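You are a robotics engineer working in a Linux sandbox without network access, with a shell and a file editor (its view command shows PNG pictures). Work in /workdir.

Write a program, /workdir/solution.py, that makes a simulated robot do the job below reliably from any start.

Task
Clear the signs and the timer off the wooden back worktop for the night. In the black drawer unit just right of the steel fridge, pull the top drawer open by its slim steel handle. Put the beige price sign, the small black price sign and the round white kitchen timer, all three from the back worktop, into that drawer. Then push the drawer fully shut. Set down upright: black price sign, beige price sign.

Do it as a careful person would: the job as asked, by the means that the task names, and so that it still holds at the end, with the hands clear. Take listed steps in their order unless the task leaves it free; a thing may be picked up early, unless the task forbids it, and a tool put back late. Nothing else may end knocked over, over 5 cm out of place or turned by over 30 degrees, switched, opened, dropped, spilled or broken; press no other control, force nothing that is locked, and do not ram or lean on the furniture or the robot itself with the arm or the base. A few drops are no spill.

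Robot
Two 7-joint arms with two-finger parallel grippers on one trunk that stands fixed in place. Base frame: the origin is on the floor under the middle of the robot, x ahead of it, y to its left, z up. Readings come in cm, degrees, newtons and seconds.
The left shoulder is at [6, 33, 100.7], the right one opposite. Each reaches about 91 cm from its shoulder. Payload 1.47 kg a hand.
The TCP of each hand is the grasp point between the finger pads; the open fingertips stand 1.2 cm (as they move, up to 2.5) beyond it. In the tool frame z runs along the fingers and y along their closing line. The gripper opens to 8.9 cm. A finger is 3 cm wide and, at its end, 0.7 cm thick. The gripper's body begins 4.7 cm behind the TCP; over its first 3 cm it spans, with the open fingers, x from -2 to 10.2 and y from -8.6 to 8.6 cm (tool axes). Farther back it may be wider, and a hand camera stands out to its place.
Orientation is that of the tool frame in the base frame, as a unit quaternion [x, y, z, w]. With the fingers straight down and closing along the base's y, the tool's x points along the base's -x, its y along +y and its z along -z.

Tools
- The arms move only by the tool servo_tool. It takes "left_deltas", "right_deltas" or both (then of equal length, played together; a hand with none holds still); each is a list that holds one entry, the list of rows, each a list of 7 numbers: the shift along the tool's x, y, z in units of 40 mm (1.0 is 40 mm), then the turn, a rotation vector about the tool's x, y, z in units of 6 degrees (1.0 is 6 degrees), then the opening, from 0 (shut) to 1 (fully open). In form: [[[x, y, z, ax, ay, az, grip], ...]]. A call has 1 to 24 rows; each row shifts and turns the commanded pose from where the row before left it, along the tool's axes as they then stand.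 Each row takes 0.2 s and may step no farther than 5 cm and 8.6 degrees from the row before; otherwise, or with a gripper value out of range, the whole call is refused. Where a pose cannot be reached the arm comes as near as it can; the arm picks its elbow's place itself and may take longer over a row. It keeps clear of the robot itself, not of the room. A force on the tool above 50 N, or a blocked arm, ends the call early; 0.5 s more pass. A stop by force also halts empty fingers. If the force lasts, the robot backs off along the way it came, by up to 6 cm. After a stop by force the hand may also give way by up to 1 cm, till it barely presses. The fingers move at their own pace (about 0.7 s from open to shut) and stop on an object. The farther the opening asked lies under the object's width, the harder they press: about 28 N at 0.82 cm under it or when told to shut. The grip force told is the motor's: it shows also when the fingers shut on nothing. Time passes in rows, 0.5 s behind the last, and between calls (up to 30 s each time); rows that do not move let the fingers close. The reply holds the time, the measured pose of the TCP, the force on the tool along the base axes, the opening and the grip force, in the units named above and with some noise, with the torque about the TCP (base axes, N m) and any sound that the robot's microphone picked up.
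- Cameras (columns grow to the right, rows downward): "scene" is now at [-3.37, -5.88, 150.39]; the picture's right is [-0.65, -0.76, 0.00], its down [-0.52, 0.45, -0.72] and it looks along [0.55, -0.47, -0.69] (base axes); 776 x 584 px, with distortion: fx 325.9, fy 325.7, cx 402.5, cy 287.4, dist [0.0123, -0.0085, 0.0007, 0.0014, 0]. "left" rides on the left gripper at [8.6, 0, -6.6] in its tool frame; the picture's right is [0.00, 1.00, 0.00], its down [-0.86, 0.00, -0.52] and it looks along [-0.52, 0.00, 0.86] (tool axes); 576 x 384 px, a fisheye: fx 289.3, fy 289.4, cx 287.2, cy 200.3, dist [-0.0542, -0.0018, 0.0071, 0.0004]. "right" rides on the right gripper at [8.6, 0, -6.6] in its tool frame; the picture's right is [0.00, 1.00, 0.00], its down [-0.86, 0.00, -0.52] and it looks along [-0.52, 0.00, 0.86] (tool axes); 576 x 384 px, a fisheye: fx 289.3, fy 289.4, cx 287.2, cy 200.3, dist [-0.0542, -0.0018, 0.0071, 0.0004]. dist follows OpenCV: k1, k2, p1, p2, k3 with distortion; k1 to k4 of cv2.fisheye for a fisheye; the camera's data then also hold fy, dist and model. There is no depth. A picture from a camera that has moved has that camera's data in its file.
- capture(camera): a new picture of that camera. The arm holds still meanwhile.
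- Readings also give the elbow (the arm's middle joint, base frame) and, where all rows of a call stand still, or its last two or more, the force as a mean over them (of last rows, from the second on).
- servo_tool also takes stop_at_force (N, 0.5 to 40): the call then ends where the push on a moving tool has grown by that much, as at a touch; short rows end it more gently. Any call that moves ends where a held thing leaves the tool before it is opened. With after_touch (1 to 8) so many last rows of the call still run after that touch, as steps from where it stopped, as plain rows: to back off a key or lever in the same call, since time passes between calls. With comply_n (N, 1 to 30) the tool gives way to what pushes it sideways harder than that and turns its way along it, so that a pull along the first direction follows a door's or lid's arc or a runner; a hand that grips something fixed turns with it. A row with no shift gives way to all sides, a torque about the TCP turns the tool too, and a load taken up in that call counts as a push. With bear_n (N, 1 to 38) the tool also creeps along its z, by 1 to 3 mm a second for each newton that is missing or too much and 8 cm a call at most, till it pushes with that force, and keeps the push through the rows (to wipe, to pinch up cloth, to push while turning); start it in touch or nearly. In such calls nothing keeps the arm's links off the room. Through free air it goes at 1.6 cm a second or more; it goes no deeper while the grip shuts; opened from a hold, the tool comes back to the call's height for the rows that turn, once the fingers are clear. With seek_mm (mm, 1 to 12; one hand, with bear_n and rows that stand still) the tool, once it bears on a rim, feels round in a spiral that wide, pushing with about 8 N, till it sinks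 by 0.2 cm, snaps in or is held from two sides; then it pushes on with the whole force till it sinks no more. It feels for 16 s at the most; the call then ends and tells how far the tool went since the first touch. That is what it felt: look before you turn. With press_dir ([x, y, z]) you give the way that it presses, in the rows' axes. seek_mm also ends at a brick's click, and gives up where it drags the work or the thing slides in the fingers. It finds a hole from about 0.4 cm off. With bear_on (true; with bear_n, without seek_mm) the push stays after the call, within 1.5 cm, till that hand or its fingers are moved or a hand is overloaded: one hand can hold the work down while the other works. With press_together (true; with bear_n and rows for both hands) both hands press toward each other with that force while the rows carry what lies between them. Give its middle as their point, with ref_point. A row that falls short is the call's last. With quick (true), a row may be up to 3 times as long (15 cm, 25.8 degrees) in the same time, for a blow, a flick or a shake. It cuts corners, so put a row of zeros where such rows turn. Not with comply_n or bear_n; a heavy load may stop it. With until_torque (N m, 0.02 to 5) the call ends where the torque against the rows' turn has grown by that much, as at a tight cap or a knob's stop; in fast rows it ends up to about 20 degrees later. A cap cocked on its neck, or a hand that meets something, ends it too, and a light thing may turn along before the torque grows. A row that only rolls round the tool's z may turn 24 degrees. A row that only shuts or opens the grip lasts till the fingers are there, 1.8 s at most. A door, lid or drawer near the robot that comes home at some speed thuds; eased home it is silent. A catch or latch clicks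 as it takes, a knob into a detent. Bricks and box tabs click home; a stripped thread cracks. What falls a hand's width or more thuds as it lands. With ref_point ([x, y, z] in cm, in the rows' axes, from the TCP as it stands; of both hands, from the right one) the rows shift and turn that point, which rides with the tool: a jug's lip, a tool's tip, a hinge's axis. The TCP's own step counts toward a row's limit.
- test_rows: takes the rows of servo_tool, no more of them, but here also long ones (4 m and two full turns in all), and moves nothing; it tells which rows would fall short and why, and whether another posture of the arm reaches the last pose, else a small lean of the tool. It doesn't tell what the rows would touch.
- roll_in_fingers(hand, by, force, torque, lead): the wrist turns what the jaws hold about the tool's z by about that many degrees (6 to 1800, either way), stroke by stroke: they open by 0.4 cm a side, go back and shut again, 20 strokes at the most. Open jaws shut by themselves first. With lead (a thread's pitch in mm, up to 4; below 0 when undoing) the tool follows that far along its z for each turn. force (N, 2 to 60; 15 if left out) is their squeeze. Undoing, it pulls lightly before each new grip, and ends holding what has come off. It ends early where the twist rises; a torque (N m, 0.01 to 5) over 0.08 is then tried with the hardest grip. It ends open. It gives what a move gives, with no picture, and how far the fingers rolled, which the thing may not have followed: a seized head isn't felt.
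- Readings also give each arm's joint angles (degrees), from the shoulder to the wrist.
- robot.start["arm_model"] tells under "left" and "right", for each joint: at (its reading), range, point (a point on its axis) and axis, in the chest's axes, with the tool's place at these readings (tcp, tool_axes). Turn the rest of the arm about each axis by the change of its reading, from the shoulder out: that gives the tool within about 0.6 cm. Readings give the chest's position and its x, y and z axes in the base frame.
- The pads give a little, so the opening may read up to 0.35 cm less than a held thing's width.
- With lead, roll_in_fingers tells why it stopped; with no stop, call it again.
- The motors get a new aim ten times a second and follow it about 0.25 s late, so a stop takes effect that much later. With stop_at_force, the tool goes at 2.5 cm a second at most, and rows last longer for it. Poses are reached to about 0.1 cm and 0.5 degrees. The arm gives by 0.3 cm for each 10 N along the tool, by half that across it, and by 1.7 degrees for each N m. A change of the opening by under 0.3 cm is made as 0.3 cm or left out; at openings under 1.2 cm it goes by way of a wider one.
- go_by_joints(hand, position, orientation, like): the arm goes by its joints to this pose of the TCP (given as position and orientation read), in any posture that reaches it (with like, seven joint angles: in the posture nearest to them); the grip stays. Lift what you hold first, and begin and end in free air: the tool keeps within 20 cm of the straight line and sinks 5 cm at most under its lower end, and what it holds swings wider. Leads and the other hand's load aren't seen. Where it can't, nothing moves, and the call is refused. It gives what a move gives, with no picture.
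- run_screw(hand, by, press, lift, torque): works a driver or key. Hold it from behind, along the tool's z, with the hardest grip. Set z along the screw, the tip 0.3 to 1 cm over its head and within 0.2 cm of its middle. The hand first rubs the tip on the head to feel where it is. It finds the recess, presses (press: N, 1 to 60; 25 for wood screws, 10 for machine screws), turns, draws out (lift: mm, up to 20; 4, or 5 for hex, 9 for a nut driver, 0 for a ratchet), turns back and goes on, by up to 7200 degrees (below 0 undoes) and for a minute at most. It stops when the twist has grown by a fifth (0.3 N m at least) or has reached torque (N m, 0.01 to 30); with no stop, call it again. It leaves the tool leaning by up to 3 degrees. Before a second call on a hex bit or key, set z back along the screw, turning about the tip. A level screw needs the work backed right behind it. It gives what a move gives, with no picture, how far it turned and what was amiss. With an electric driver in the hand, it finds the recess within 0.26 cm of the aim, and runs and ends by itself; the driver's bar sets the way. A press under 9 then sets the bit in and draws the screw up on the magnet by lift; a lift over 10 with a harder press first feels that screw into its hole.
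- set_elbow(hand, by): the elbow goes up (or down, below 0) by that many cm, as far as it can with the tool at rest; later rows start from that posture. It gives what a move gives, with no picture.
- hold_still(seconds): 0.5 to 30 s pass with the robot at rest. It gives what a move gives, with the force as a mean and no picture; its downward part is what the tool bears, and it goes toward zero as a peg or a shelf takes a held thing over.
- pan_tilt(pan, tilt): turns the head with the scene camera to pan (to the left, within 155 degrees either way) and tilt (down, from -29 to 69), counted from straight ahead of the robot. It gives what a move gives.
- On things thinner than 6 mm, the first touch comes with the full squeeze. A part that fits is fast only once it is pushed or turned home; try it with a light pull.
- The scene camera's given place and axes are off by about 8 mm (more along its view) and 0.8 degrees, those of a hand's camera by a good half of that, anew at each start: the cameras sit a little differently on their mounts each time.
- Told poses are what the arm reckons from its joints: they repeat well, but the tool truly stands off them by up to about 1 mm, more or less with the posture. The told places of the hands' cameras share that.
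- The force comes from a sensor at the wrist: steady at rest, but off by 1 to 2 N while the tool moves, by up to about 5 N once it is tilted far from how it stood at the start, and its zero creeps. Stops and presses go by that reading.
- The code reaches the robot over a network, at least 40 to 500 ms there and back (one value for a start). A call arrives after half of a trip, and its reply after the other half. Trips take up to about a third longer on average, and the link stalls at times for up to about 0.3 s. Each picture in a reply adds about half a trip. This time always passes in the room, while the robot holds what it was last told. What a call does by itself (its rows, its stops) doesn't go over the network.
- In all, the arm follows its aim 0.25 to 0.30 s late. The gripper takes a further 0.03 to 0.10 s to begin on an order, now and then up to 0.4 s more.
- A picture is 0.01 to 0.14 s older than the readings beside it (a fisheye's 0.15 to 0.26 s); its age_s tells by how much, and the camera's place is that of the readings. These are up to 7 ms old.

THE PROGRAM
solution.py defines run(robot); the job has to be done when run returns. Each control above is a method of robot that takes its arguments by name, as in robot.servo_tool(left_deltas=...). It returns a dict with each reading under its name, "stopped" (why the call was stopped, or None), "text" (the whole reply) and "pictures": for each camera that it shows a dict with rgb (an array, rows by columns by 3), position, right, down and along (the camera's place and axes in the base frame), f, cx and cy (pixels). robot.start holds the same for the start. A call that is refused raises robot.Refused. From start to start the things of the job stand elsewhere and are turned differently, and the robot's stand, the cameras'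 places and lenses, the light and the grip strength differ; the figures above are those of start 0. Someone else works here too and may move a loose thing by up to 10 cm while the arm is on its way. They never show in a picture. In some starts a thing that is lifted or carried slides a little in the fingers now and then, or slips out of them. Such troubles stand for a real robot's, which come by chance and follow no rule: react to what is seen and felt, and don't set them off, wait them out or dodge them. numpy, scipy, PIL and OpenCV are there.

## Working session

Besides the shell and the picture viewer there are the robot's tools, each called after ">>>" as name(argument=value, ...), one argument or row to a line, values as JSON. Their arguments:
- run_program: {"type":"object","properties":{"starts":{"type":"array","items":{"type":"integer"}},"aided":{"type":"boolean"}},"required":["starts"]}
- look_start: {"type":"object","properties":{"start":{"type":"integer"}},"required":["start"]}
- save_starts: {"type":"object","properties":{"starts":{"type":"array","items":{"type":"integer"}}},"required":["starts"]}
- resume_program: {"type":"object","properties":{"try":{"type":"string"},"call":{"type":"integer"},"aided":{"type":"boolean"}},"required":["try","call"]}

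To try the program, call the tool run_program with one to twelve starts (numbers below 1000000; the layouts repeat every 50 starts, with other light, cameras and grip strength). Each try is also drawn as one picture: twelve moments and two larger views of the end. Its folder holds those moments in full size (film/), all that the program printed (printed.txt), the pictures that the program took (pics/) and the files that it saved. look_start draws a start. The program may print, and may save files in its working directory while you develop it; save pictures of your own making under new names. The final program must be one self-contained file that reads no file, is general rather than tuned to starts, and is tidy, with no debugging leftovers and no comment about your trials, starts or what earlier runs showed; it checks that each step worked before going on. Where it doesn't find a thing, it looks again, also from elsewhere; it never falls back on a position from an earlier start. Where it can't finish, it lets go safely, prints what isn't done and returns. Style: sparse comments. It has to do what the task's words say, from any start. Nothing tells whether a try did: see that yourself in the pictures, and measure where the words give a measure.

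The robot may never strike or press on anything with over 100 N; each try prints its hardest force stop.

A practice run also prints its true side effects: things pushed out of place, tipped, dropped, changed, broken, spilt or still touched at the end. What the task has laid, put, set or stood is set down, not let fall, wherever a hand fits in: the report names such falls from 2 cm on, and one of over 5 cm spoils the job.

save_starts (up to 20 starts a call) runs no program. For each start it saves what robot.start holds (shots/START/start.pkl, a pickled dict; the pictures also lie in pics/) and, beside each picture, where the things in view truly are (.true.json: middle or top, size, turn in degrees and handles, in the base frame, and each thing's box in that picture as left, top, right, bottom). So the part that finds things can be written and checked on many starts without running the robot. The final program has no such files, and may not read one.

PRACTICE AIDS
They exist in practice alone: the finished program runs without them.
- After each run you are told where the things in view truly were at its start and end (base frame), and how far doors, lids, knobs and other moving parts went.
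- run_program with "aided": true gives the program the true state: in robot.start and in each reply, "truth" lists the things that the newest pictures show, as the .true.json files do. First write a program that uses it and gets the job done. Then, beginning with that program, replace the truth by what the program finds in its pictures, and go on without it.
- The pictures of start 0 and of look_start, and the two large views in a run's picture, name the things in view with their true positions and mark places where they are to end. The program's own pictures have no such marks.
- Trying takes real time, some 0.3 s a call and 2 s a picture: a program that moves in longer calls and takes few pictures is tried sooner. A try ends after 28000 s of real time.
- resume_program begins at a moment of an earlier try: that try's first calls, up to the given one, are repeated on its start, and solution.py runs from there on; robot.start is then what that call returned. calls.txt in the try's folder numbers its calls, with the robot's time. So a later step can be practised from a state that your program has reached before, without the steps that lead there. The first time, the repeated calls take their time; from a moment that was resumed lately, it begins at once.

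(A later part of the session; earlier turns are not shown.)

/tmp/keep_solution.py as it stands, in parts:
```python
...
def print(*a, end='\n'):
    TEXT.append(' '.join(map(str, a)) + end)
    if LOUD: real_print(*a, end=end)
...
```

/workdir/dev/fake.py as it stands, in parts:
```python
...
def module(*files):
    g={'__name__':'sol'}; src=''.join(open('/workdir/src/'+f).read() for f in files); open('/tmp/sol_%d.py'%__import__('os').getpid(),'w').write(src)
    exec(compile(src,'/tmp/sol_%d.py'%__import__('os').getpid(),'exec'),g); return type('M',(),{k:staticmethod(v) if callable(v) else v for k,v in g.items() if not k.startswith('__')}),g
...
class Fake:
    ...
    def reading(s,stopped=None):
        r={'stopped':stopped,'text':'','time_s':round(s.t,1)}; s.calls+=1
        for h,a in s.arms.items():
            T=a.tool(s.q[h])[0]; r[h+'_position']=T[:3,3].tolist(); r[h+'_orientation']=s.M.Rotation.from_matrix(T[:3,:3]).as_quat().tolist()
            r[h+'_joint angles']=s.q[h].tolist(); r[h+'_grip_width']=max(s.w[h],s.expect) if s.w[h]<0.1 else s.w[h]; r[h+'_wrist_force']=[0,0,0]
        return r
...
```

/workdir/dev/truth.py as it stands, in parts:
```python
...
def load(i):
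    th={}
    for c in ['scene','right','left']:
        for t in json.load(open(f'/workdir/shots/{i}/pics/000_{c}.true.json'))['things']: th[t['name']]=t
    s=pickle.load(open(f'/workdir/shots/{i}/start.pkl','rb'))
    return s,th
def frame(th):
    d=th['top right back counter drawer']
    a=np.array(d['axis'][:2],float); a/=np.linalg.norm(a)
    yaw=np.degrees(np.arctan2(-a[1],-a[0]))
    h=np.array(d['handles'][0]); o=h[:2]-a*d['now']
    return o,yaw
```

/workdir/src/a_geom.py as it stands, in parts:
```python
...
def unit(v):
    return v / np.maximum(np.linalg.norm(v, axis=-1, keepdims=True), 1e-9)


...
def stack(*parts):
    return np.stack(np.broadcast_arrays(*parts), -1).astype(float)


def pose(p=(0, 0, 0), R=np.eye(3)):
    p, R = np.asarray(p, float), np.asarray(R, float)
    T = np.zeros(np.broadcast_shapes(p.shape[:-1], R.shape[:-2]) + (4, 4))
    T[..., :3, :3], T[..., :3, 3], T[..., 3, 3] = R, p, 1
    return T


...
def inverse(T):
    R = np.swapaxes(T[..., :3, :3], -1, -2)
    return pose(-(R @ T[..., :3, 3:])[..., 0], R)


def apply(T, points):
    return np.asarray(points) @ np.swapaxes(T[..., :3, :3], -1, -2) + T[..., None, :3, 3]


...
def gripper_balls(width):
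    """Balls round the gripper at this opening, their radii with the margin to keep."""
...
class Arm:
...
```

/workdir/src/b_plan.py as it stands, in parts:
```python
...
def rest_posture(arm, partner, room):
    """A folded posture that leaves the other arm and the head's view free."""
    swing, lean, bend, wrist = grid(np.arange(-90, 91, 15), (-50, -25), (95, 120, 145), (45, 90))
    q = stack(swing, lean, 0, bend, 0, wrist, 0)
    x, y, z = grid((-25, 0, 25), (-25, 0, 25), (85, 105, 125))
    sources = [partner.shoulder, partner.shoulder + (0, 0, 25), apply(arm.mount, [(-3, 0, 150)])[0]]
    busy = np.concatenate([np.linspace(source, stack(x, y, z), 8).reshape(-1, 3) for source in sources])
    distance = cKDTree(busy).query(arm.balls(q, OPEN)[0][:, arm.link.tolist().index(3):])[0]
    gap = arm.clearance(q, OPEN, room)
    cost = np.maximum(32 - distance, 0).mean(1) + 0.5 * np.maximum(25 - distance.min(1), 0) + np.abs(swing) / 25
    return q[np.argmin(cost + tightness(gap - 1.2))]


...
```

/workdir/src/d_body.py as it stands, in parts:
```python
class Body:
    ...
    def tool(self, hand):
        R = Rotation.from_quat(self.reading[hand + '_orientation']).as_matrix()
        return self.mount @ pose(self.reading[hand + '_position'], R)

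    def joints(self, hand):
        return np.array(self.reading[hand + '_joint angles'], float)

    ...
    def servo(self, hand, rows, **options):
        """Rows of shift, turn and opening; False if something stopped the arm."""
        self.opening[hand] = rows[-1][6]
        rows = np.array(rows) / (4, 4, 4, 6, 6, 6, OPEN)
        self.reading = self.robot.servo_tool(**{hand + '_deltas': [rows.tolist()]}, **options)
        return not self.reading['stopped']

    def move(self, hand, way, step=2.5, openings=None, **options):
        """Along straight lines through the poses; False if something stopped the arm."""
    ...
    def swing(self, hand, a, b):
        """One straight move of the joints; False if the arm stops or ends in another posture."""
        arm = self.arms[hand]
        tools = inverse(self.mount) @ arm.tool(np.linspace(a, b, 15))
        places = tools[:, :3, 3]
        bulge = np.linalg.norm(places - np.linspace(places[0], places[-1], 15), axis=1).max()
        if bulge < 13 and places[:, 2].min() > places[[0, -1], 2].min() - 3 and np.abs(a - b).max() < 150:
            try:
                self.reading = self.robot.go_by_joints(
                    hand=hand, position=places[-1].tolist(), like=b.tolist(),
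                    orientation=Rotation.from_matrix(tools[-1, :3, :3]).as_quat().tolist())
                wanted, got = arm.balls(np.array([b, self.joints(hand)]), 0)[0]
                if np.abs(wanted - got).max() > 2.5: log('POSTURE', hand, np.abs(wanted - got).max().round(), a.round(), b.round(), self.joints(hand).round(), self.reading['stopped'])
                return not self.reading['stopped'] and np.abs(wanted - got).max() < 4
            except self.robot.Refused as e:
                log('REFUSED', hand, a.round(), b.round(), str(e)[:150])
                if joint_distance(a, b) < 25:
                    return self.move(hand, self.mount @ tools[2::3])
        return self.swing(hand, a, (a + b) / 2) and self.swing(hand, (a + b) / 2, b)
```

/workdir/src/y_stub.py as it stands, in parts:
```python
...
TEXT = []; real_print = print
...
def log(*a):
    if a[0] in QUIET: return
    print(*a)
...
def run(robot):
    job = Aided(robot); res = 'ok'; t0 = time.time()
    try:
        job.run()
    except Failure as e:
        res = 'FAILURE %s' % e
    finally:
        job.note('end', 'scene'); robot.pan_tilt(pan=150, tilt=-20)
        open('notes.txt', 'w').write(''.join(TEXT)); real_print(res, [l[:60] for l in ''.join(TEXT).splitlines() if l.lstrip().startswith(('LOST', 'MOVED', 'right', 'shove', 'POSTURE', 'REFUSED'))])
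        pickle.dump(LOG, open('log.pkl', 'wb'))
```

```bash
cd /workdir; grep -v "REFUSED" runs/022_start66/notes.txt | cut -c1-190 | tail -12; awk '$2>165 && $2<200' runs/022_start66/calls.txt | paste -sd' '; for n in 53 58 78; do grep -v "REFUSED\|POSTURE\|^head\|^stopped" runs/022_start$n/notes.txt | grep -A7 -B2 LOST | cut -c1-170; echo; done; grep -h "MOVED" -B1 -A1 runs/022_start{56,62,78}/notes.txt | cut -c1-170; grep -h "^home\|^stroke\|^drawer" runs/022_start66/notes.txt
```

```text
   above timer t 317.1 [ -7.  -12.5  94.6] in hand [-0.5  0.   2.6] yaw -45.0 tilt 0 [92.8, 96.3]
lowered [ 0.1 -0.   3. ] [0.1 0.3 0.2] [ 0.4  0.1 -1.2] None
down [ 0.1  0.  -0. ] [0.8 0.1 3.6]
   put timer t 334.6 [ -7.1 -12.5  78.5] in hand [-5.   0.  14.8] yaw -44.0 tilt 0 [76.7, 80.2]
   look timer t 336.6 [ -7.1 -12.5  78.5] in hand [-3.   0.  16.9] yaw -44.0 tilt 0 [76.7, 80.2]
   look timer t 338.3 [ -7.1 -12.5  78.5] in hand [-2.8  0.2 17.1] yaw -44.0 tilt 0 [76.7, 80.2]
stroke [-2.1  4.2  0. ] 1.15
drawer felt 9.57 true 9.53
POSTURE left 41.0 [ 27. -23.  -5. 117.  49.   7.  24.] [-15. -50.   0.  95.   0.  45.   0.] [ 159.  -49.    1.   95. -173.  136.    4.] None
stroke [13.6  8.5 -0.5] 1.11
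home [-14.9  -6.8   4.3] 1.15
drawer felt 0.1 true 0.0
96 167.1 s go_by_joints 97 169.2 s go_by_joints 98 170.5 s go_by_joints 99 172.6 s go_by_joints 100 172.6 s capture 101 174.6 s servo_tool 102 176.9 s go_by_joints 103 179.1 s go_by_joints 104 180.0 s servo_tool 105 183.4 s servo_tool 106 187.0 s servo_tool 107 188.6 s servo_tool 108 188.7 s capture 109 190.3 s servo_tool 110 190.4 s capture 111 192.1 s servo_tool 112 192.1 s capture 113 193.8 s servo_tool 114 193.8 s capture 115 195.5 s servo_tool 116 195.6 s capture 117 197.2 s servo_tool 118 197.3 s capture 119 199.0 s servo_tool
   above black sign t 230.2 [-13.8 -13.8  95.7] in hand [-0.1 -0.5  1.9] yaw 15.0 tilt 0 [92.8, 98.6]
lowered [-0.  -0.   4.8] [0.1 0.3 0. ] [-0.3  0.3 -0.4] stopped in row 6 (right hand): the held thing left the tool; the commanded pose is now the measured one
LOST lowering stopped in row 6 (right hand): the held thing left the tool; the commanded pose is now the measured one 72]
chest axes: [[1.0, 0.0, 0.0], [0.0, 1.0, 0.0], [0.0, 0.0, 1.0]]
   lost black sign t 235.6 [-12.4 -11.5  77.7] in hand [ 1.8 -4.2  7.9] yaw 29.0 tilt 99 [75.9, 79.5]
   lost black sign t 235.6 [-12.4 -11.5  77.7] in hand [ 1.8 -4.2  7.9] yaw 29.0 tilt 99 [75.9, 79.5]
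   look black sign t 240.8 [-12.4 -11.5  77.7] in hand [-6.9 -1.1 17.8] yaw 29.0 tilt 99 [75.9, 79.5]
   look black sign t 243.1 [-12.4 -11.5  77.7] in hand [-6.4 -1.1 18.8] yaw 29.0 tilt 99 [75.9, 79.5]
right on its back right 1.4799034146538876 [[0.0, 1.0, -0.2], [1.0, -0.0, -0.3], [-0.3, -0.2, -1.0]]
(-0.6 2.8 F10 t90)(-1.0 2.8 F9 t80)(-1.7 2.8 F8 t66)(-2.2 2.3 F-0 t0)(-2.7 0.3 F0 t0)   look black sign t 279.7 [-11.5 -13.6  79.6] in hand [-2.9 -0.2 15.4] yaw 29.0 tilt

   above beige sign t 130.7 [-11.1   9.6  96.4] in hand [-4.1  1.   3.1] yaw 104.0 tilt 3 [92.1, 100.8]
lowered [ 0.   0.  12.4] [0.  0.4 0.7] [ 0.1  0.  -0.6] stopped in row 2 (right hand): the held thing left the tool; the commanded pose is now the measured one
LOST lowering stopped in row 2 (right hand): the held thing left the tool; the commanded pose is now the measured one xes: [[1.0, 0.0, 0.0], [0.0, 1.0, 0.0], [0.0, 0.0, 1
heard: thud
   lost beige sign t 132.9 [-10.8   7.5  77.7] in hand [ 4.   4.5 15.7] yaw 58.0 tilt 106 [74.6, 80.9]
   lost beige sign t 132.9 [-10.8   7.5  77.7] in hand [ 4.   4.5 15.7] yaw 58.0 tilt 106 [74.6, 80.9]
   look beige sign t 139.9 [-10.8   7.5  77.7] in hand [-8.4  0.2 18.1] yaw 58.0 tilt 106 [74.6, 80.9]
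   look beige sign t 145.6 [-10.8   7.5  77.7] in hand [-4.8 -4.5 20.4] yaw 58.0 tilt 106 [74.6, 80.9]
right on its back right 2.0516556562670396 [[0.9, 0.1, 0.5], [0.0, -1.0, 0.2], [0.5, -0.2, -0.9]]
(1.0 4.7 F9 t102)(0.5 4.8 F9 t95)(-0.2 4.8 F8 t86)(-0.7 4.8 F9 t78)(-1.4 4.6 F7 t68)(-1.6 2.8 F0 t35)   look beige sign t 176.7 [-7.5  5.2 80.8] in hand [-1.   0.5 15.6] 

   above beige sign t 109.8 [ -8.9  -9.6 106.8] in hand [ 0.6 -1.   1.6] yaw 30.0 tilt 0 [102.7, 110.8]
lowered [ 0.  0. 17.] [ 0.4 -0.2  0.5] [-0.4  0.  -0.2] stopped in row 4 (right hand): the held thing left the tool; the commanded pose is now the measured one
LOST lowering stopped in row 4 (right hand): the held thing left the tool; the commanded pose is now the measured one s: [[1.0, 0.0, 0.0], [0.0, 1.0, 0.0], [0.0, 0.0, 1.0
heard: thud
   lost beige sign t 114.2 [ -7.6 -11.1  80.9] in hand [ 6.7 -3.  17.4] yaw 51.0 tilt 2 [76.8, 85.0]
   lost beige sign t 114.2 [ -7.7 -11.   80.8] in hand [ 6.8 -3.1 17.5] yaw 51.0 tilt 0 [76.7, 84.8]
   look beige sign t 119.7 [ -7.7 -11.   80.8] in hand [-4.4  1.3 18.9] yaw 51.0 tilt 0 [76.7, 84.8]
   look beige sign t 127.7 [ -7.7 -11.   80.8] in hand [-4.1  0.8 18.6] yaw 51.0 tilt 0 [76.7, 84.8]
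   look black sign t 130.8 [ 12.8 -25.   93.9] in hand [-2.6 -0.4 15.1] yaw 4.0 tilt 0 [91.0, 96.7]
   look black sign t 132.3 [ 12.8 -25.   93.9] in hand [-2.7 -0.  15.1] yaw 4.0 tilt 0 [91.0, 96.7]

   lift black sign t 206.6 [ 20.  -15.2  95.8] in hand [ 0.5 -0.4  2.2] yaw -5.0 tilt 0 [92.9, 98.7]
   MOVED price sign [82.0, 3.8, 95.8] -5.0 -> [44.8, 12.5, 93.9] -120.0 0
   above black sign t 214.6 [-17.2  -6.5  93.9] in hand [ 0.9 -0.4  4.5] yaw -120.0 tilt 0 [91.0, 96.8]
--
   pre beige sign t 117.6 [ 17.7 -11.   95. ] in hand [-3.2  1.1 11.6] yaw -147.0 tilt 0 [91.0, 99.1]
   MOVED beige price sign [74.7, -2.0, 95.0] -147.0 -> [75.5, 4.3, 95.0] -146.0 0
   near beige sign t 119.3 [18.5 -4.7 95. ] in hand [ 0.3 -3.8  9.3] yaw -146.0 tilt 0 [91.0, 99.1]
--
   lift beige sign t 170.0 [18.6 -4.8 96.8] in hand [4.2 1.  2.8] yaw -146.0 tilt 0 [92.7, 100.8]
   MOVED beige price sign [75.6, 4.2, 96.8] -146.0 -> [43.5, 19.1, 95.1] -90.0 0
   above beige sign t 175.8 [-13.5  10.1  95.1] in hand [3.5 1.1 4.4] yaw -90.0 tilt 0 [91.0, 99.2]
--
   lift timer t 227.4 [  5.6 -16.   94.5] in hand [-0.2 -0.   2.3] yaw -39.0 tilt 0 [92.8, 96.3]
   MOVED kitchen timer [42.9, -45.7, 94.5] -39.0 -> [52.6, -15.7, 92.6] 66.0 0
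   above timer t 235.5 [-8.7 12.1 92.6] in hand [-1.   0.   3.9] yaw 66.0 tilt 0 [90.9, 94.4]
stroke [4.2 0.1 0.1] 1.15
drawer felt 28.68 true 28.61
stroke [-2.1  4.2  0. ] 1.15
drawer felt 9.57 true 9.53
stroke [13.6  8.5 -0.5] 1.11
home [-14.9  -6.8   4.3] 1.15
drawer felt 0.1 true 0.0
```

```bash
cd /workdir; awk '$2>120 && $2<166' runs/022_start66/calls.txt | paste -sd' ' | sed 's/go_by_joints/J/g; s/servo_tool/S/g; s/capture/C/g; s/ s / /g'; awk '$2>338' runs/022_start66/calls.txt | paste -sd' '| sed 's/go_by_joints/J/g; s/servo_tool/S/g; s/capture/C/g; s/ s / /g'; ls runs/022_start66/film; ls runs/022_start66; cat src/x_exp.py
```

```text
72 122.5 S 73 122.6 C 74 122.7 C 75 124.2 S 76 126.6 J 77 128.2 J 78 130.5 J 79 133.2 J 80 135.9 J 81 136.0 C 82 139.7 J 83 139.7 C 84 142.2 J 85 143.5 J 86 145.5 J 87 148.1 J 88 149.8 J 89 151.4 S 90 155.4 S 91 159.1 S 92 160.9 S 93 162.5 S 94 164.6 J 95 164.6 C
201 338.3 J 202 338.3 C 203 341.3 J 204 343.2 J 205 345.4 S 206 347.7 J 207 348.9 J 208 350.2 J 209 351.4 J 210 352.7 J 211 353.5 S 212 353.6 C 213 357.1 S 214 358.3 S 215 363.5 S 216 364.5 S 217 365.8 S 218 365.9 C 219 368.2 J 220 370.0 J 221 375.1 J 222 377.7 J 223 379.4 J 224 381.0 J 225 382.2 S 226 385.5 J 227 388.6 J 228 389.9 J 229 390.7 S 230 390.8 C 231 395.1 S 232 396.3 S 233 401.5 S 234 405.1 S 235 406.8 S 236 408.0 S 237 408.1 C 238 409.7 J 239 412.1 J 240 413.3 J 241 414.5 J 242 414.5 C 243 417.3 pan_tilt
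00_0s.png
01_22s.png
02_47s.png
03_72s.png
04_98s.png
05_123s.png
06_159s.png
07_199s.png
08_248s.png
09_298s.png
10_353s.png
11_417s.png
calls.txt
film
film.png
log.pkl
notes.txt
pics
printed.txt
solution.py

class Resumed:
    def __init__(self, robot, layout):
        self.r = robot; self.Refused = robot.Refused
        self.start = dict(pickle.load(open('/workdir/shots/%d/start.pkl' % layout, 'rb')))
        self.start.update({k: v for k, v in robot.hold_still(seconds=0.5).items() if not k.startswith('chest')})
    def __getattr__(self, k): return getattr(self.r, k)
def resume(robot, layout, cls=Aided):
    import json
    robot = Resumed(robot, layout)
    job = cls(robot); robot.start['truth'] = sum([json.load(open('/workdir/shots/%d/pics/000_%s.true.json' % (layout, c)))['things'] for c in ('scene', 'left', 'right')], [])
    job.find_counter(); job.plan_rests()
    job.take(robot.capture(camera='scene')); job.out = job.truth[DRAWER]['now']; job.update()
    job.body.opening = {h: job.body.width(h) for h in HANDS}
    return job
```

```bash
cd /workdir; cp solution.py /tmp/keep_solution.py; cat > solution.py <<'E'
def run(robot):
    s=robot.start
    print(s['stopped'], s['left_wrist_force'], s['right_wrist_force'])
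E
```

```text
(no output)
```

>>> resume_program(
  try="022_start66",
  call=92,
)

```text
start 66: the program ran to its end; ended at 162 s after 0 calls; force stops 0; side effects: tea time sign tipped; tea time sign is still touched; picture: runs/023_start66/film.png
truly, at the start (base frame, cm): top right back counter drawer middle [78.6, 14.0, 78.8], slid to 3.0 (shut 0.0, open 47.5); kitchen timer middle [72.2, -14.3, 92.7], turned -41.0 degrees; price sign middle [70.2, -5.1, 93.9], turned -15.0 degrees; beige price sign middle [87.8, 5.5, 95.0], turned 1.0 degrees; oven door middle [60.1, -41.0, 122.9], turned to 0.0 degrees (shut 0.0, open 88.0); dial middle [72.2, -14.3, 95.8], turned to 0.0 degrees (shut 0.0, open 355.0)
truly, at the end (base frame, cm): top right back counter drawer middle [52.9, 14.0, 78.8], slid to 28.6 (shut 0.0, open 47.5); kitchen timer middle [72.2, -14.3, 92.7], turned -41.0 degrees; top right back counter drawer inside top [59.5, 14.0, 76.8], turned -90.0 degrees; price sign middle [70.2, -5.1, 93.9], turned -15.0 degrees; beige price sign middle [44.3, 15.0, 77.7], turned 69.0 degrees; mug middle [72.0, 24.7, 95.7], turned -70.0 degrees; oven stop key middle [60.2, -29.3, 153.0], slid to -0.0 (shut 0.0, open 0.2); oven time dial middle [59.1, -29.3, 147.5], turned to 0.0 degrees (shut 0.0, open 180.0); milk jug middle [70.0, 36.7, 96.0], turned -90.0 degrees; oven start key middle [60.2, -52.7, 153.0], slid to -0.0 (shut 0.0, open 0.2); second right back counter drawer middle [81.6, 14.0, 64.2], slid to 0.0 (shut 0.0, open 47.5); dial middle [72.2, -14.3, 95.8], turned to 0.0 degrees (shut 0.0, open 355.0)
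truly, parts that move: top right back counter drawer slides from 0 (shut) to 475 (open) mm: 30 at the start, 29.8 to 286 on the way, 286 at the end; oven door turns from 0 (shut) to 88 (open) degrees: 0 at the start, 0 to 0 on the way, 0 at the end; dial turns from 0 (shut) to 355 (open) degrees: 0 at the start, 0 to 0 on the way, 0 at the end; right espresso machine steam knob turns from 0 (shut) to 90 (open) degrees: 0 at the start, 0 to 0 on the way, 0 at the end; oven power switch turns from -9 (shut) to 9 (open) degrees: 9 at the start, 9 to 9 on the way, 9 at the end; second right back counter drawer slides from 0 (shut) to 475 (open) mm: 0 at the start, 0 to 0 on the way, 0 at the end; third right back counter drawer slides from 0 (shut) to 475 (open) mm: 0 at the start, 0 to 0 on the way, 0 at the end; oven stop key slides from 0 (shut) to 2 (open) mm: -0 at the start, -0 to -0 on the way, -0 at the end
None [2.2, 0.4, 5.2] [0.2, 0.6, 0.1]
```

>>> resume_program(
  try="022_start66",
  call=218,
)

```text
start 66: the program ran to its end; ended at 373 s after 0 calls; force stops 0; side effects: tea time sign tipped; picture: runs/024_start66/film.png
truly, at the start (base frame, cm): top right back counter drawer middle [78.6, 14.0, 78.8], slid to 3.0 (shut 0.0, open 47.5); kitchen timer middle [72.2, -14.3, 92.7], turned -41.0 degrees; price sign middle [70.2, -5.1, 93.9], turned -15.0 degrees; beige price sign middle [87.8, 5.5, 95.0], turned 1.0 degrees; oven door middle [60.1, -41.0, 122.9], turned to 0.0 degrees (shut 0.0, open 88.0); dial middle [72.2, -14.3, 95.8], turned to 0.0 degrees (shut 0.0, open 355.0)
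truly, at the end (base frame, cm): top right back counter drawer middle [72.6, 14.0, 78.8], slid to 8.96 (shut 0.0, open 47.5); kitchen timer middle [68.3, 1.6, 78.5], turned -42.0 degrees; beige price sign middle [63.1, 15.5, 77.7], turned 67.0 degrees; oven stop key middle [60.2, -29.3, 153.0], slid to -0.0 (shut 0.0, open 0.2); oven time dial middle [59.1, -29.3, 147.5], turned to 0.0 degrees (shut 0.0, open 180.0); mug middle [72.0, 24.7, 95.7], turned -70.0 degrees; milk jug middle [70.0, 36.7, 96.0], turned -90.0 degrees; oven start key middle [60.2, -52.7, 153.0], slid to -0.0 (shut 0.0, open 0.2); second right back counter drawer middle [81.6, 14.0, 64.2], slid to 0.0 (shut 0.0, open 47.5)
truly, parts that move: top right back counter drawer slides from 0 (shut) to 475 (open) mm: 30 at the start, 30 to 286 on the way, 89.6 at the end; oven door turns from 0 (shut) to 88 (open) degrees: 0 at the start, 0 to 0 on the way, 0 at the end; dial turns from 0 (shut) to 355 (open) degrees: 0 at the start, 0 to 0 on the way, 0 at the end; oven stop key slides from 0 (shut) to 2 (open) mm: -0 at the start, -0 to -0 on the way, -0 at the end; oven time dial turns from 0 (shut) to 180 (open) degrees: 0 at the start, 0 to 0 on the way, 0 at the end; oven start key slides from 0 (shut) to 2 (open) mm: -0 at the start, -0 to -0 on the way, -0 at the end; second right back counter drawer slides from 0 (shut) to 475 (open) mm: 0 at the start, 0 to 0 on the way, 0 at the end; right espresso machine steam knob turns from 0 (shut) to 90 (open) degrees: 0 at the start, 0 to 0 on the way, 0 at the end
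None [0.4, 1.2, -0.2] [0.3, 0.2, 0.7]
```

```bash
cd /workdir; cp /tmp/keep_solution.py solution.py; python3 - <<'E'
p='/workdir/src/b_plan.py'; s=open(p).read()
s=s.replace("(-50, -25), (95, 120, 145), (45, 90))","(-35, -20), (95, 120, 145), (25, 55, 90))")
open(p,'w').write(s)
p='/workdir/src/d_body.py'; s=open(p).read()
s=s.replace("""        return not self.reading['stopped']

    def move""","""        if self.reading['stopped']: log('STOP', hand, self.reading['time_s'], self.tool(hand)[:3, 3], list(options), self.reading['stopped'][:90])
        return not self.reading['stopped']

    def move""")
s=s.replace("""                wanted, got =""","""                if self.reading['stopped']: log('STOP joints', hand, self.reading['time_s'], self.tool(hand)[:3, 3], a.round(), b.round(), self.joints(hand).round(), self.reading['stopped'][:90])
                wanted, got =""")
open(p,'w').write(s)
p='/workdir/src/y_stub.py'; s=open(p).read()
s=s.replace("real_print(res, [l[:60] for l in ''.join(TEXT).splitlines() if l.lstrip().startswith(('LOST', 'MOVED', 'right', 'shove', 'POSTURE', 'REFUSED'))])","real_print(res)")
open(p,'w').write(s)
E
cat > src/c_vision.py <<'E'


DIRECTIONS = 16


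def edges_of(rgb):
    """Thin, sharp edges and their directions; soft shadows and highlights are left out."""
    logs = np.log(rgb.astype(np.float32) + 14)
    grey = logs.mean(2, keepdims=True)
    channels = np.concatenate([grey, 1.4 * (logs - grey)], 2)
    channels = cv2.GaussianBlur(channels, (0, 0), 0.9) - cv2.GaussianBlur(channels, (0, 0), 3.5)
    dx, dy = (cv2.Scharr(channels, cv2.CV_32F, *order) / 32 for order in ((1, 0), (0, 1)))
    xx, yy, xy = ((a * b).sum(2) for a, b in ((dx, dx), (dy, dy), (dx, dy)))
    return xx, yy, xy
E
python3 - <<'E'
import pickle
L=pickle.load(open('/workdir/runs/022_start53/log.pkl','rb'))
print({k:v for k,v in L[0]['pic'].items() if k!='png'}); print([e['label']+':'+e['cam'][0] for e in L]); print([ (t['name'],t['size']) for t in L[-1]['known'].values()])
E
du -sh runs
```

```text
{'position': array([ -1.61,  -0.33, 149.73]), 'right': array([-0.0388, -0.9992,  0.    ]), 'down': array([-0.7409,  0.0287, -0.671 ]), 'along': array([ 0.6705, -0.026 , -0.7414]), 'f': 343.0, 'cx': 402.5, 'cy': 287.4, 'fy': 342.9, 'dist': array([ 0.0123, -0.0085,  0.0007,  0.0014,  0.    ]), 'model': 'radial', 'age_s': 0.1}
['start:s', 'start:r', 'start:l', 'scene:s', 'survey:r', 'survey:l', 'survey:l', 'survey:r', 'survey:l', 'survey:r', 'survey:l', 'handle:r', 'let go:r', 'look beige sign:l', 'look beige sign:r', 'pre beige sign:r', 'near beige sign:r', 'pinch beige sign:r', 'lift beige sign:r', 'above beige sign:s', 'put beige sign:r', 'look beige sign:r', 'look beige sign:r', 'look black sign:l', 'look black sign:r', 'pre black sign:r', 'near black sign:r', 'pinch black sign:r', 'lift black sign:r', 'above black sign:s', 'lost black sign:r', 'lost black sign:s', 'look black sign:r', 'look black sign:r', 'look black sign:r', 'look black sign:r', 'look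 timer:l', 'look timer:l', 'pre timer:r', 'near timer:r', 'pinch timer:r', 'lift timer:r', 'above timer:s', 'put timer:r', 'look timer:r', 'look timer:r', 'handle:r', 'let go:r', 'handle:r', 'let go:r', 'end:s']
1.2G	runsTraceback (most recent call last):
  File "<stdin>", line 3, in <module>
KeyError: 'size'
```

```bash
cd /workdir; cat > src/c_vision.py <<'E'


DIRECTIONS = 16


def find_edges(rgb):
    """Thin, sharp edges and the directions across them; soft shadows and highlights are left out."""
    logs = np.log(rgb.astype(np.float32) + 16)
    grey = logs.mean(2, keepdims=True)
    channels = np.concatenate([cv2.GaussianBlur(grey, (0, 0), 0.8)[..., None],
                               cv2.GaussianBlur(logs - grey, (0, 0), 1.2)], 2)
    dx, dy = (cv2.Scharr(channels, cv2.CV_32F, *order) / 32 for order in ((1, 0), (0, 1)))
    xx, yy, xy = (cv2.GaussianBlur((a * b).sum(2), (0, 0), 0.5) for a, b in ((dx, dx), (dy, dy), (dx, dy)))
    angle = np.arctan2(2 * xy, xx - yy) / 2
    strength = np.sqrt((xx + yy + np.hypot(xx - yy, 2 * xy)) / 2)
    grain = cv2.medianBlur(np.clip(strength * 4000, 0, 255).astype(np.uint8), 31) / 4000
    ridge = cv2.morphologyEx(strength, cv2.MORPH_TOPHAT, np.ones((7, 7))) / (0.004 + 1.2 * np.minimum(grain, 0.015))
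    across = [np.clip(100 * ridge * f(angle), -3e4, 3e4).astype(np.int16) for f in (np.cos, np.sin)]
    return cv2.Canny(*across, 70, 170, L2gradient=True) > 0, angle
E
cat > dev/data.py <<'E'
import sys,pickle,glob,time; sys.path[:0]=['/workdir/dev']
import numpy as np,cv2
from fake import module,Fake
np.set_printoptions(precision=2,suppress=True,linewidth=200)
M,g=module('a_geom.py','b_plan.py','c_vision.py','d_body.py','e_job.py','y_stub.py')
def run(name):
    f=glob.glob(f'/workdir/runs/{name}*/log.pkl')[0]; L=pickle.load(open(f,'rb'))
    for e in L: e['layout']=int(f.split('start')[1].split('/')[0])%50
    return L
def pic(e):
    d=dict(e['pic']); d['rgb']=cv2.imdecode(d.pop('png'),1); return d
def sheet(ims,cols,path='/tmp/sheet.png'):
    ims=list(ims)
    while len(ims)%cols: ims.append(ims[0]*0)
    cv2.imwrite(path,np.vstack([np.hstack(ims[i:i+cols]) for i in range(0,len(ims),cols)])[:,:,::-1])
E
cat > dev/t5.py <<'E'
from data import *
ims=[]
for n,i in (('022_start53',9),('022_start78',9),('022_start58',6),('021_start61',42)):
    e=run(n)[i]; rgb=pic(e)['rgb']; E,a=M.find_edges(rgb); ims+=[rgb,np.repeat((255-255*E.astype(np.uint8))[...,None],3,2)]
sheet(ims,2)
E
python3 dev/t5.py
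```

```text
(no output)
```

View /tmp/sheet.png

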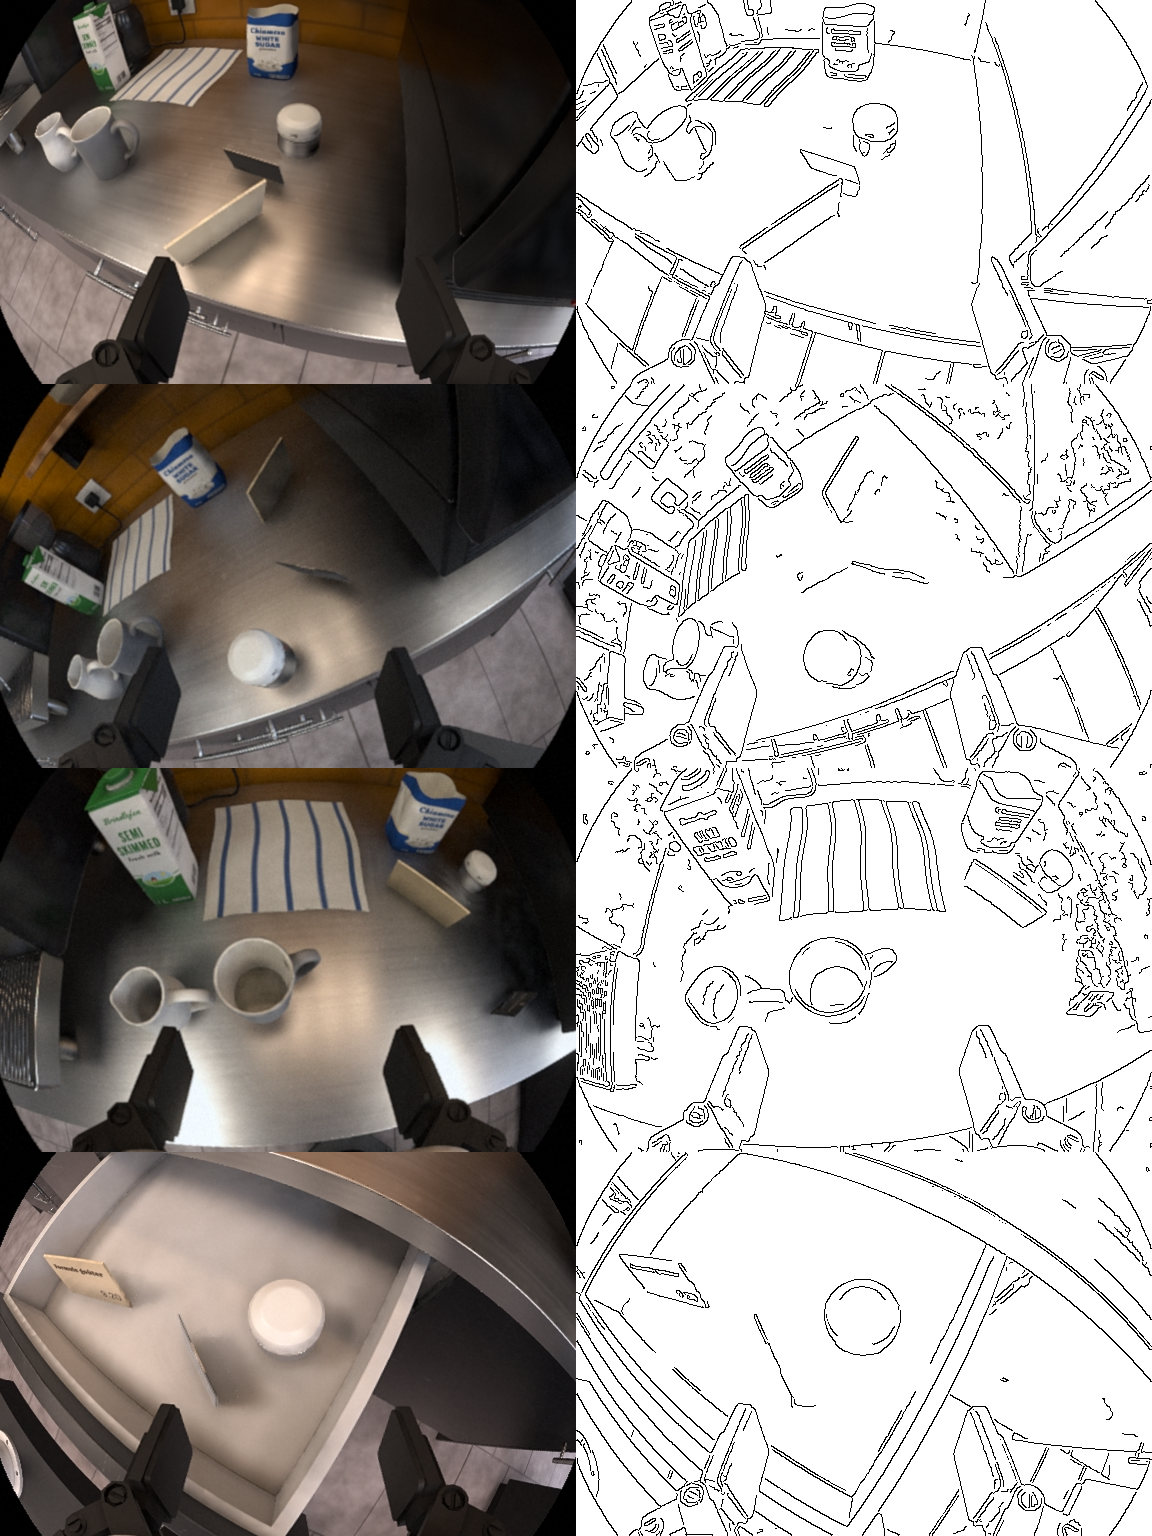

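```bash
cd /workdir; cat > src/c_vision.py <<'E'


DIRECTIONS = 16


def find_edges(rgb):
    """For each direction, the thin, sharp edges that run that way; soft shadows and highlights are left out."""
    logs = np.log(rgb.astype(np.float32) + 24)
    grey = logs.mean(2, keepdims=True)
    channels = np.concatenate([grey, cv2.GaussianBlur(logs - grey, (0, 0), 0.7)], 2)
    y, x = np.mgrid[-6:7, -6:7]
    strengths, edges = [], []
    for angle in np.arange(DIRECTIONS) * np.pi / DIRECTIONS:
        c, s = np.cos(angle), np.sin(angle)
        along, across = x * c + y * s, y * c - x * s
        kernel = across * np.exp(-across ** 2 / 1.8 - along ** 2 / 16)
        strength = np.sqrt(cv2.transform(cv2.filter2D(channels, -1, 2 * kernel / np.abs(kernel).sum()) ** 2, np.ones((1, 4))))
        far, near, other_near, other_far = (
            cv2.warpAffine(strength, np.array([(1, 0, -s * d), (0, 1, c * d)]), grey.shape[1::-1]) for d in (-3, -1, 1, 3))
        grain = cv2.medianBlur(np.minimum(strength * 2000, 255).astype(np.uint8), 29) / 2000
        ridge = strength - 1.35 * np.minimum(far, other_far)
        edges.append((strength >= np.maximum(near, other_near)) & (ridge > 0.008 + 2.4 * np.minimum(grain, 0.04)))
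        strengths.append(strength)
    return np.array(edges) & (np.array(strengths) > 0.75 * np.max(strengths, 0))
E
cat > dev/t5.py <<'E'
from data import *
ims=[]
for n,i in (('022_start53',9),('022_start78',9),('022_start58',6),('021_start61',42)):
    e=run(n)[i]; rgb=pic(e)['rgb']; t=time.time(); E=M.find_edges(rgb); print(time.time()-t); ims+=[np.repeat((255-np.minimum(E.sum(0)*90,255).astype(np.uint8))[...,None],3,2)]
sheet(ims,2)
E
python3 dev/t5.py
```

```text
0.6038863658905029
0.5863032341003418
0.5742692947387695
0.5641989707946777
```

View /tmp/sheet.png

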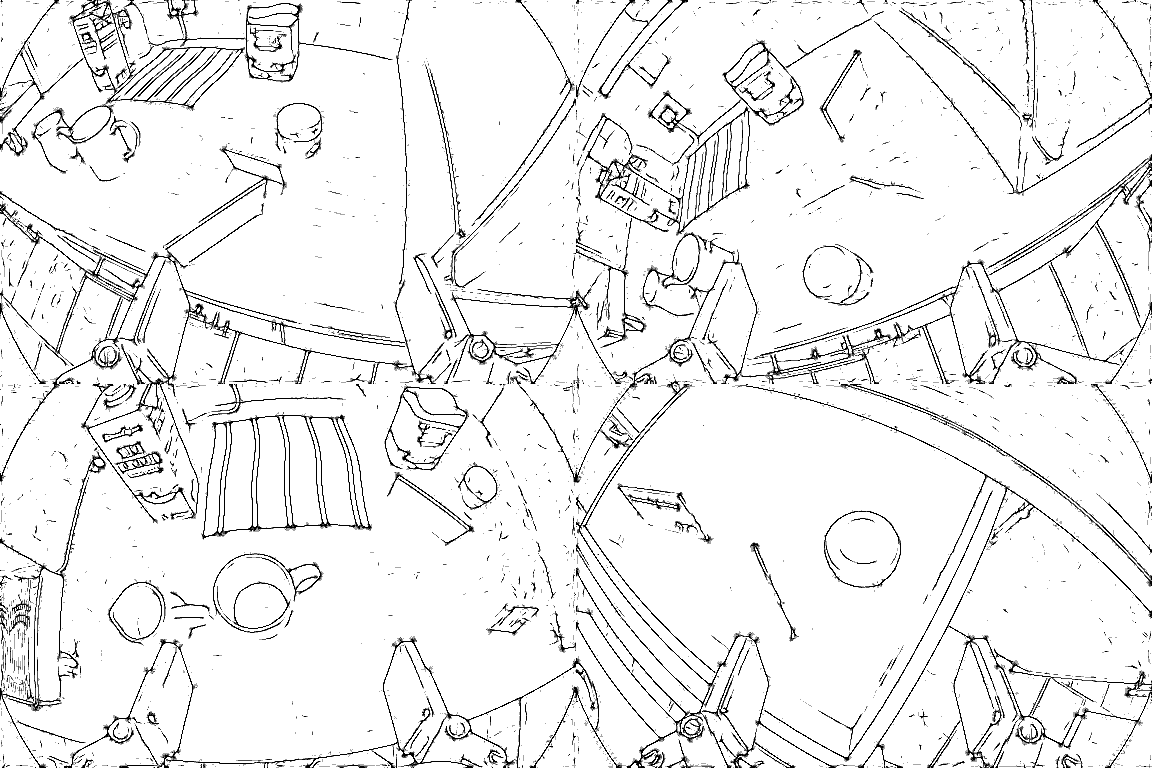

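```bash
cd /workdir; python3 - <<'E'
p='/workdir/src/c_vision.py'; s=open(p).read()
s=s.replace("ridge = strength - 1.35 *","ridge = strength - TUNE[0] *").replace("0.008 + 2.4 *","TUNE[1] + TUNE[2] *").replace("DIRECTIONS = 16\n","DIRECTIONS = 16\nTUNE = [1.2, 0.006, 2.2]\nCELL = 4\n")
s+='''

class Picture:
    """The edges that a camera sees, and how far it sees before the robot or the furniture is in the way."""

    def __init__(self, data, balls):
        axes = np.transpose([data['right'], data['down'], data['along']])
        self.camera = pose(data['position'], Rotation.from_matrix(axes).as_matrix())
        self.rgb, self.f, self.middle = data['rgb'], data['f'], np.array([data['cx'], data['cy']])
        self.size = np.array(self.rgb.shape[1::-1])
        self.offsets = np.array([cv2.distanceTransform((~edges).astype(np.uint8), cv2.DIST_L2, 3) * 4
                                 for edges in find_edges(self.rgb)]).clip(0, 255).astype(np.uint8)
        angle, k = np.arccos(np.linspace(0, 1 - 1e-9, 4097)), data['dist']
        if data['model'] == 'fisheye':
            widest, radius = 1.08, angle * np.polyval([k[3], k[2], k[1], k[0], 1], angle ** 2)
        else:
            tangent = np.tan(np.minimum(angle, 1.1))
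            widest, radius = 1.05, tangent * np.polyval([k[4], k[1], k[0], 1], tangent ** 2)
        self.scale = (self.f * np.where(angle < 1.1, radius / np.sin(angle), 9)).astype(np.float32)
        cells = np.stack(np.meshgrid(*(np.arange(0, n, CELL) + CELL / 2 for n in self.size)), -1) - self.middle
        lean = np.interp(np.linalg.norm(cells, axis=2) / self.f, radius[angle < 1.1][::-1], angle[angle < 1.1][::-1])
        self.rays = np.dstack([unit(cells) * np.sin(lean)[..., None], np.cos(lean)]) @ self.camera[:3, :3].T
        self.depth = np.where(lean < widest, np.inf, 0)
        for centre, r in zip(balls[:, :3] - self.camera[:3, 3], balls[:, 3]):
            if centre @ centre > (r + 1) ** 2:
                along = self.rays @ centre
                hit = along > np.sqrt(centre @ centre - r * r)
                self.depth[hit] = np.minimum(self.depth[hit], along[hit] - r)
        self.depth = cv2.erode(self.depth, np.ones((3, 3)))
        self.depth[[0, -1]] = self.depth[:, [0, -1]] = 0

    def hide(self, mount, solids):
        for solid in solids:
            view = inverse(solid.frame) @ mount
            ends = (np.multiply.outer((-1, 1), solid.half)[:, None, None] - (view @ self.camera)[:3, 3]) / (self.rays @ view[:3, :3].T)
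            near, far = ends.min(0).max(-1), ends.max(0).min(-1)
            self.depth = np.minimum(self.depth, np.where((0 < near) & (near < far), near + 2.5, np.inf))

    def project(self, poses, points):
        """Columns, rows and distances of the points of things at these poses in the base frame."""
        view = (inverse(self.camera) @ poses).astype(np.float32)
        x, y, z = (view[:, i, :3] @ points.T.astype(np.float32) + view[:, i, 3:] for i in range(3))
        distance = np.sqrt(x * x + y * y + z * z)
        scale = self.scale[(np.maximum(z, 0) / distance * 4096).astype(np.int32)] / distance
        return x * scale + np.float32(self.middle[0]), y * scale + np.float32(self.middle[1]), distance

    def support(self, poses, outline, tolerance):
        """How much of the outline is in view, and how much of that lies on edges, within the tolerance."""
        (u, u2), (v, v2), (distance, _) = (np.split(a, 2, 1) for a in self.project(poses, np.concatenate(outline.swapaxes(0, 1))))
        du, dv = u2 - u, v2 - v
        u, v = (np.clip((a + b + 1) / 2, 0, n - 1).astype(np.int32) for a, b, n in zip((u, v), (u2, v2), self.size))
        direction = np.rint(np.arctan2(dv, du) * (DIRECTIONS / np.pi)).astype(np.int32) % DIRECTIONS
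        seen = np.sqrt(du * du + dv * dv) * (distance < self.depth[v // CELL, u // CELL])
        spread = (4 * tolerance * self.f / distance) ** 2 + 16
        match = np.exp(-0.5 * self.offsets[direction, v, u].astype(np.float32) ** 2 / spread)
        return seen, match


def dashes(points, length):
    """The line through the points, cut into short pieces."""
    pieces = []
    for a, b in zip(points, points[1:]):
        cuts = np.linspace(a, b, 1 + max(1, round(np.linalg.norm(np.subtract(a, b)) / length)))
        pieces.append(np.stack([cuts[:-1], cuts[1:]], 1))
    return np.concatenate(pieces)
'''
open(p,'w').write(s)
E
cat >> dev/data.py <<'E'
_st={}
def start(layout):
    if layout not in _st:
        st=pickle.load(open(f'/workdir/shots/{layout}/start.pkl','rb')); _st[layout]={h:M.Arm(st,h) for h in M.HANDS}
    return _st[layout]
def balls(e):
    out=[]
    for h,a in start(e['layout']).items():
        r=e['reading']; c,rad=a.balls(np.array(r[h+'_joint angles'],float),r[h+'_grip_width']); n=len(a.link)
        T=M.pose(r[h+'_position'],M.Rotation.from_quat(r[h+'_orientation']).as_matrix()); gb=M.gripper_balls(r[h+'_grip_width'])
        out+=[np.column_stack([c[0,:n],rad[:n]-1]),np.column_stack([M.apply(T,gb[:,:3]),gb[:,3]-0.2])]
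    return np.vstack(out)
def picture(e):
    if 'P' not in e: e['P']=M.Picture(pic(e),balls(e))
    return e['P']
def truth(e,name):
    return g['true_pose'](name,e['known'][g['TRUE'][name]],e['mount'])
def draw(P,T,outline,im=None,col=(0,255,0),zoom=1):
    if im is None: im=cv2.resize(P.rgb,None,fx=zoom,fy=zoom,interpolation=cv2.INTER_CUBIC)
    u,v,d=P.project(T[None],outline.reshape(-1,3)); uv=(np.stack([u[0],v[0]],1)+.5)*zoom-.5
    for a,b in uv.reshape(-1,2,2):
        if np.abs(a-b).max()<200*zoom and np.abs(a).max()<2000*zoom: cv2.line(im,tuple((a*16).astype(int).tolist()),tuple((b*16).astype(int).tolist()),col,1,cv2.LINE_AA,4)
    return im
E
cat > dev/t5.py <<'E'
from data import *
def box(r):
    x,y,z=r[0:2],r[2:4],r[4:6]; L=[]
    for a in (0,1):
        for b in (0,1): L+=[[(x[0],y[a],z[b]),(x[1],y[a],z[b])],[(x[a],y[0],z[b]),(x[a],y[1],z[b])],[(x[a],y[b],z[0]),(x[a],y[b],z[1])]]
    return np.concatenate([M.dashes(l,4) for l in L])
ims=[]
for n in ('022_start53','022_start78','022_start57','022_start59'):
    e=run(n)[0]; P=picture(e); im=P.rgb.copy()
    hid=cv2.resize((P.depth<np.inf).astype(np.uint8),im.shape[1::-1],interpolation=0)>0; im[hid]=im[hid]*0.7+(0,0,70)
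    ims.append(im)
sheet(ims,2)
E
python3 dev/t5.py
```

```text
(no output)
```

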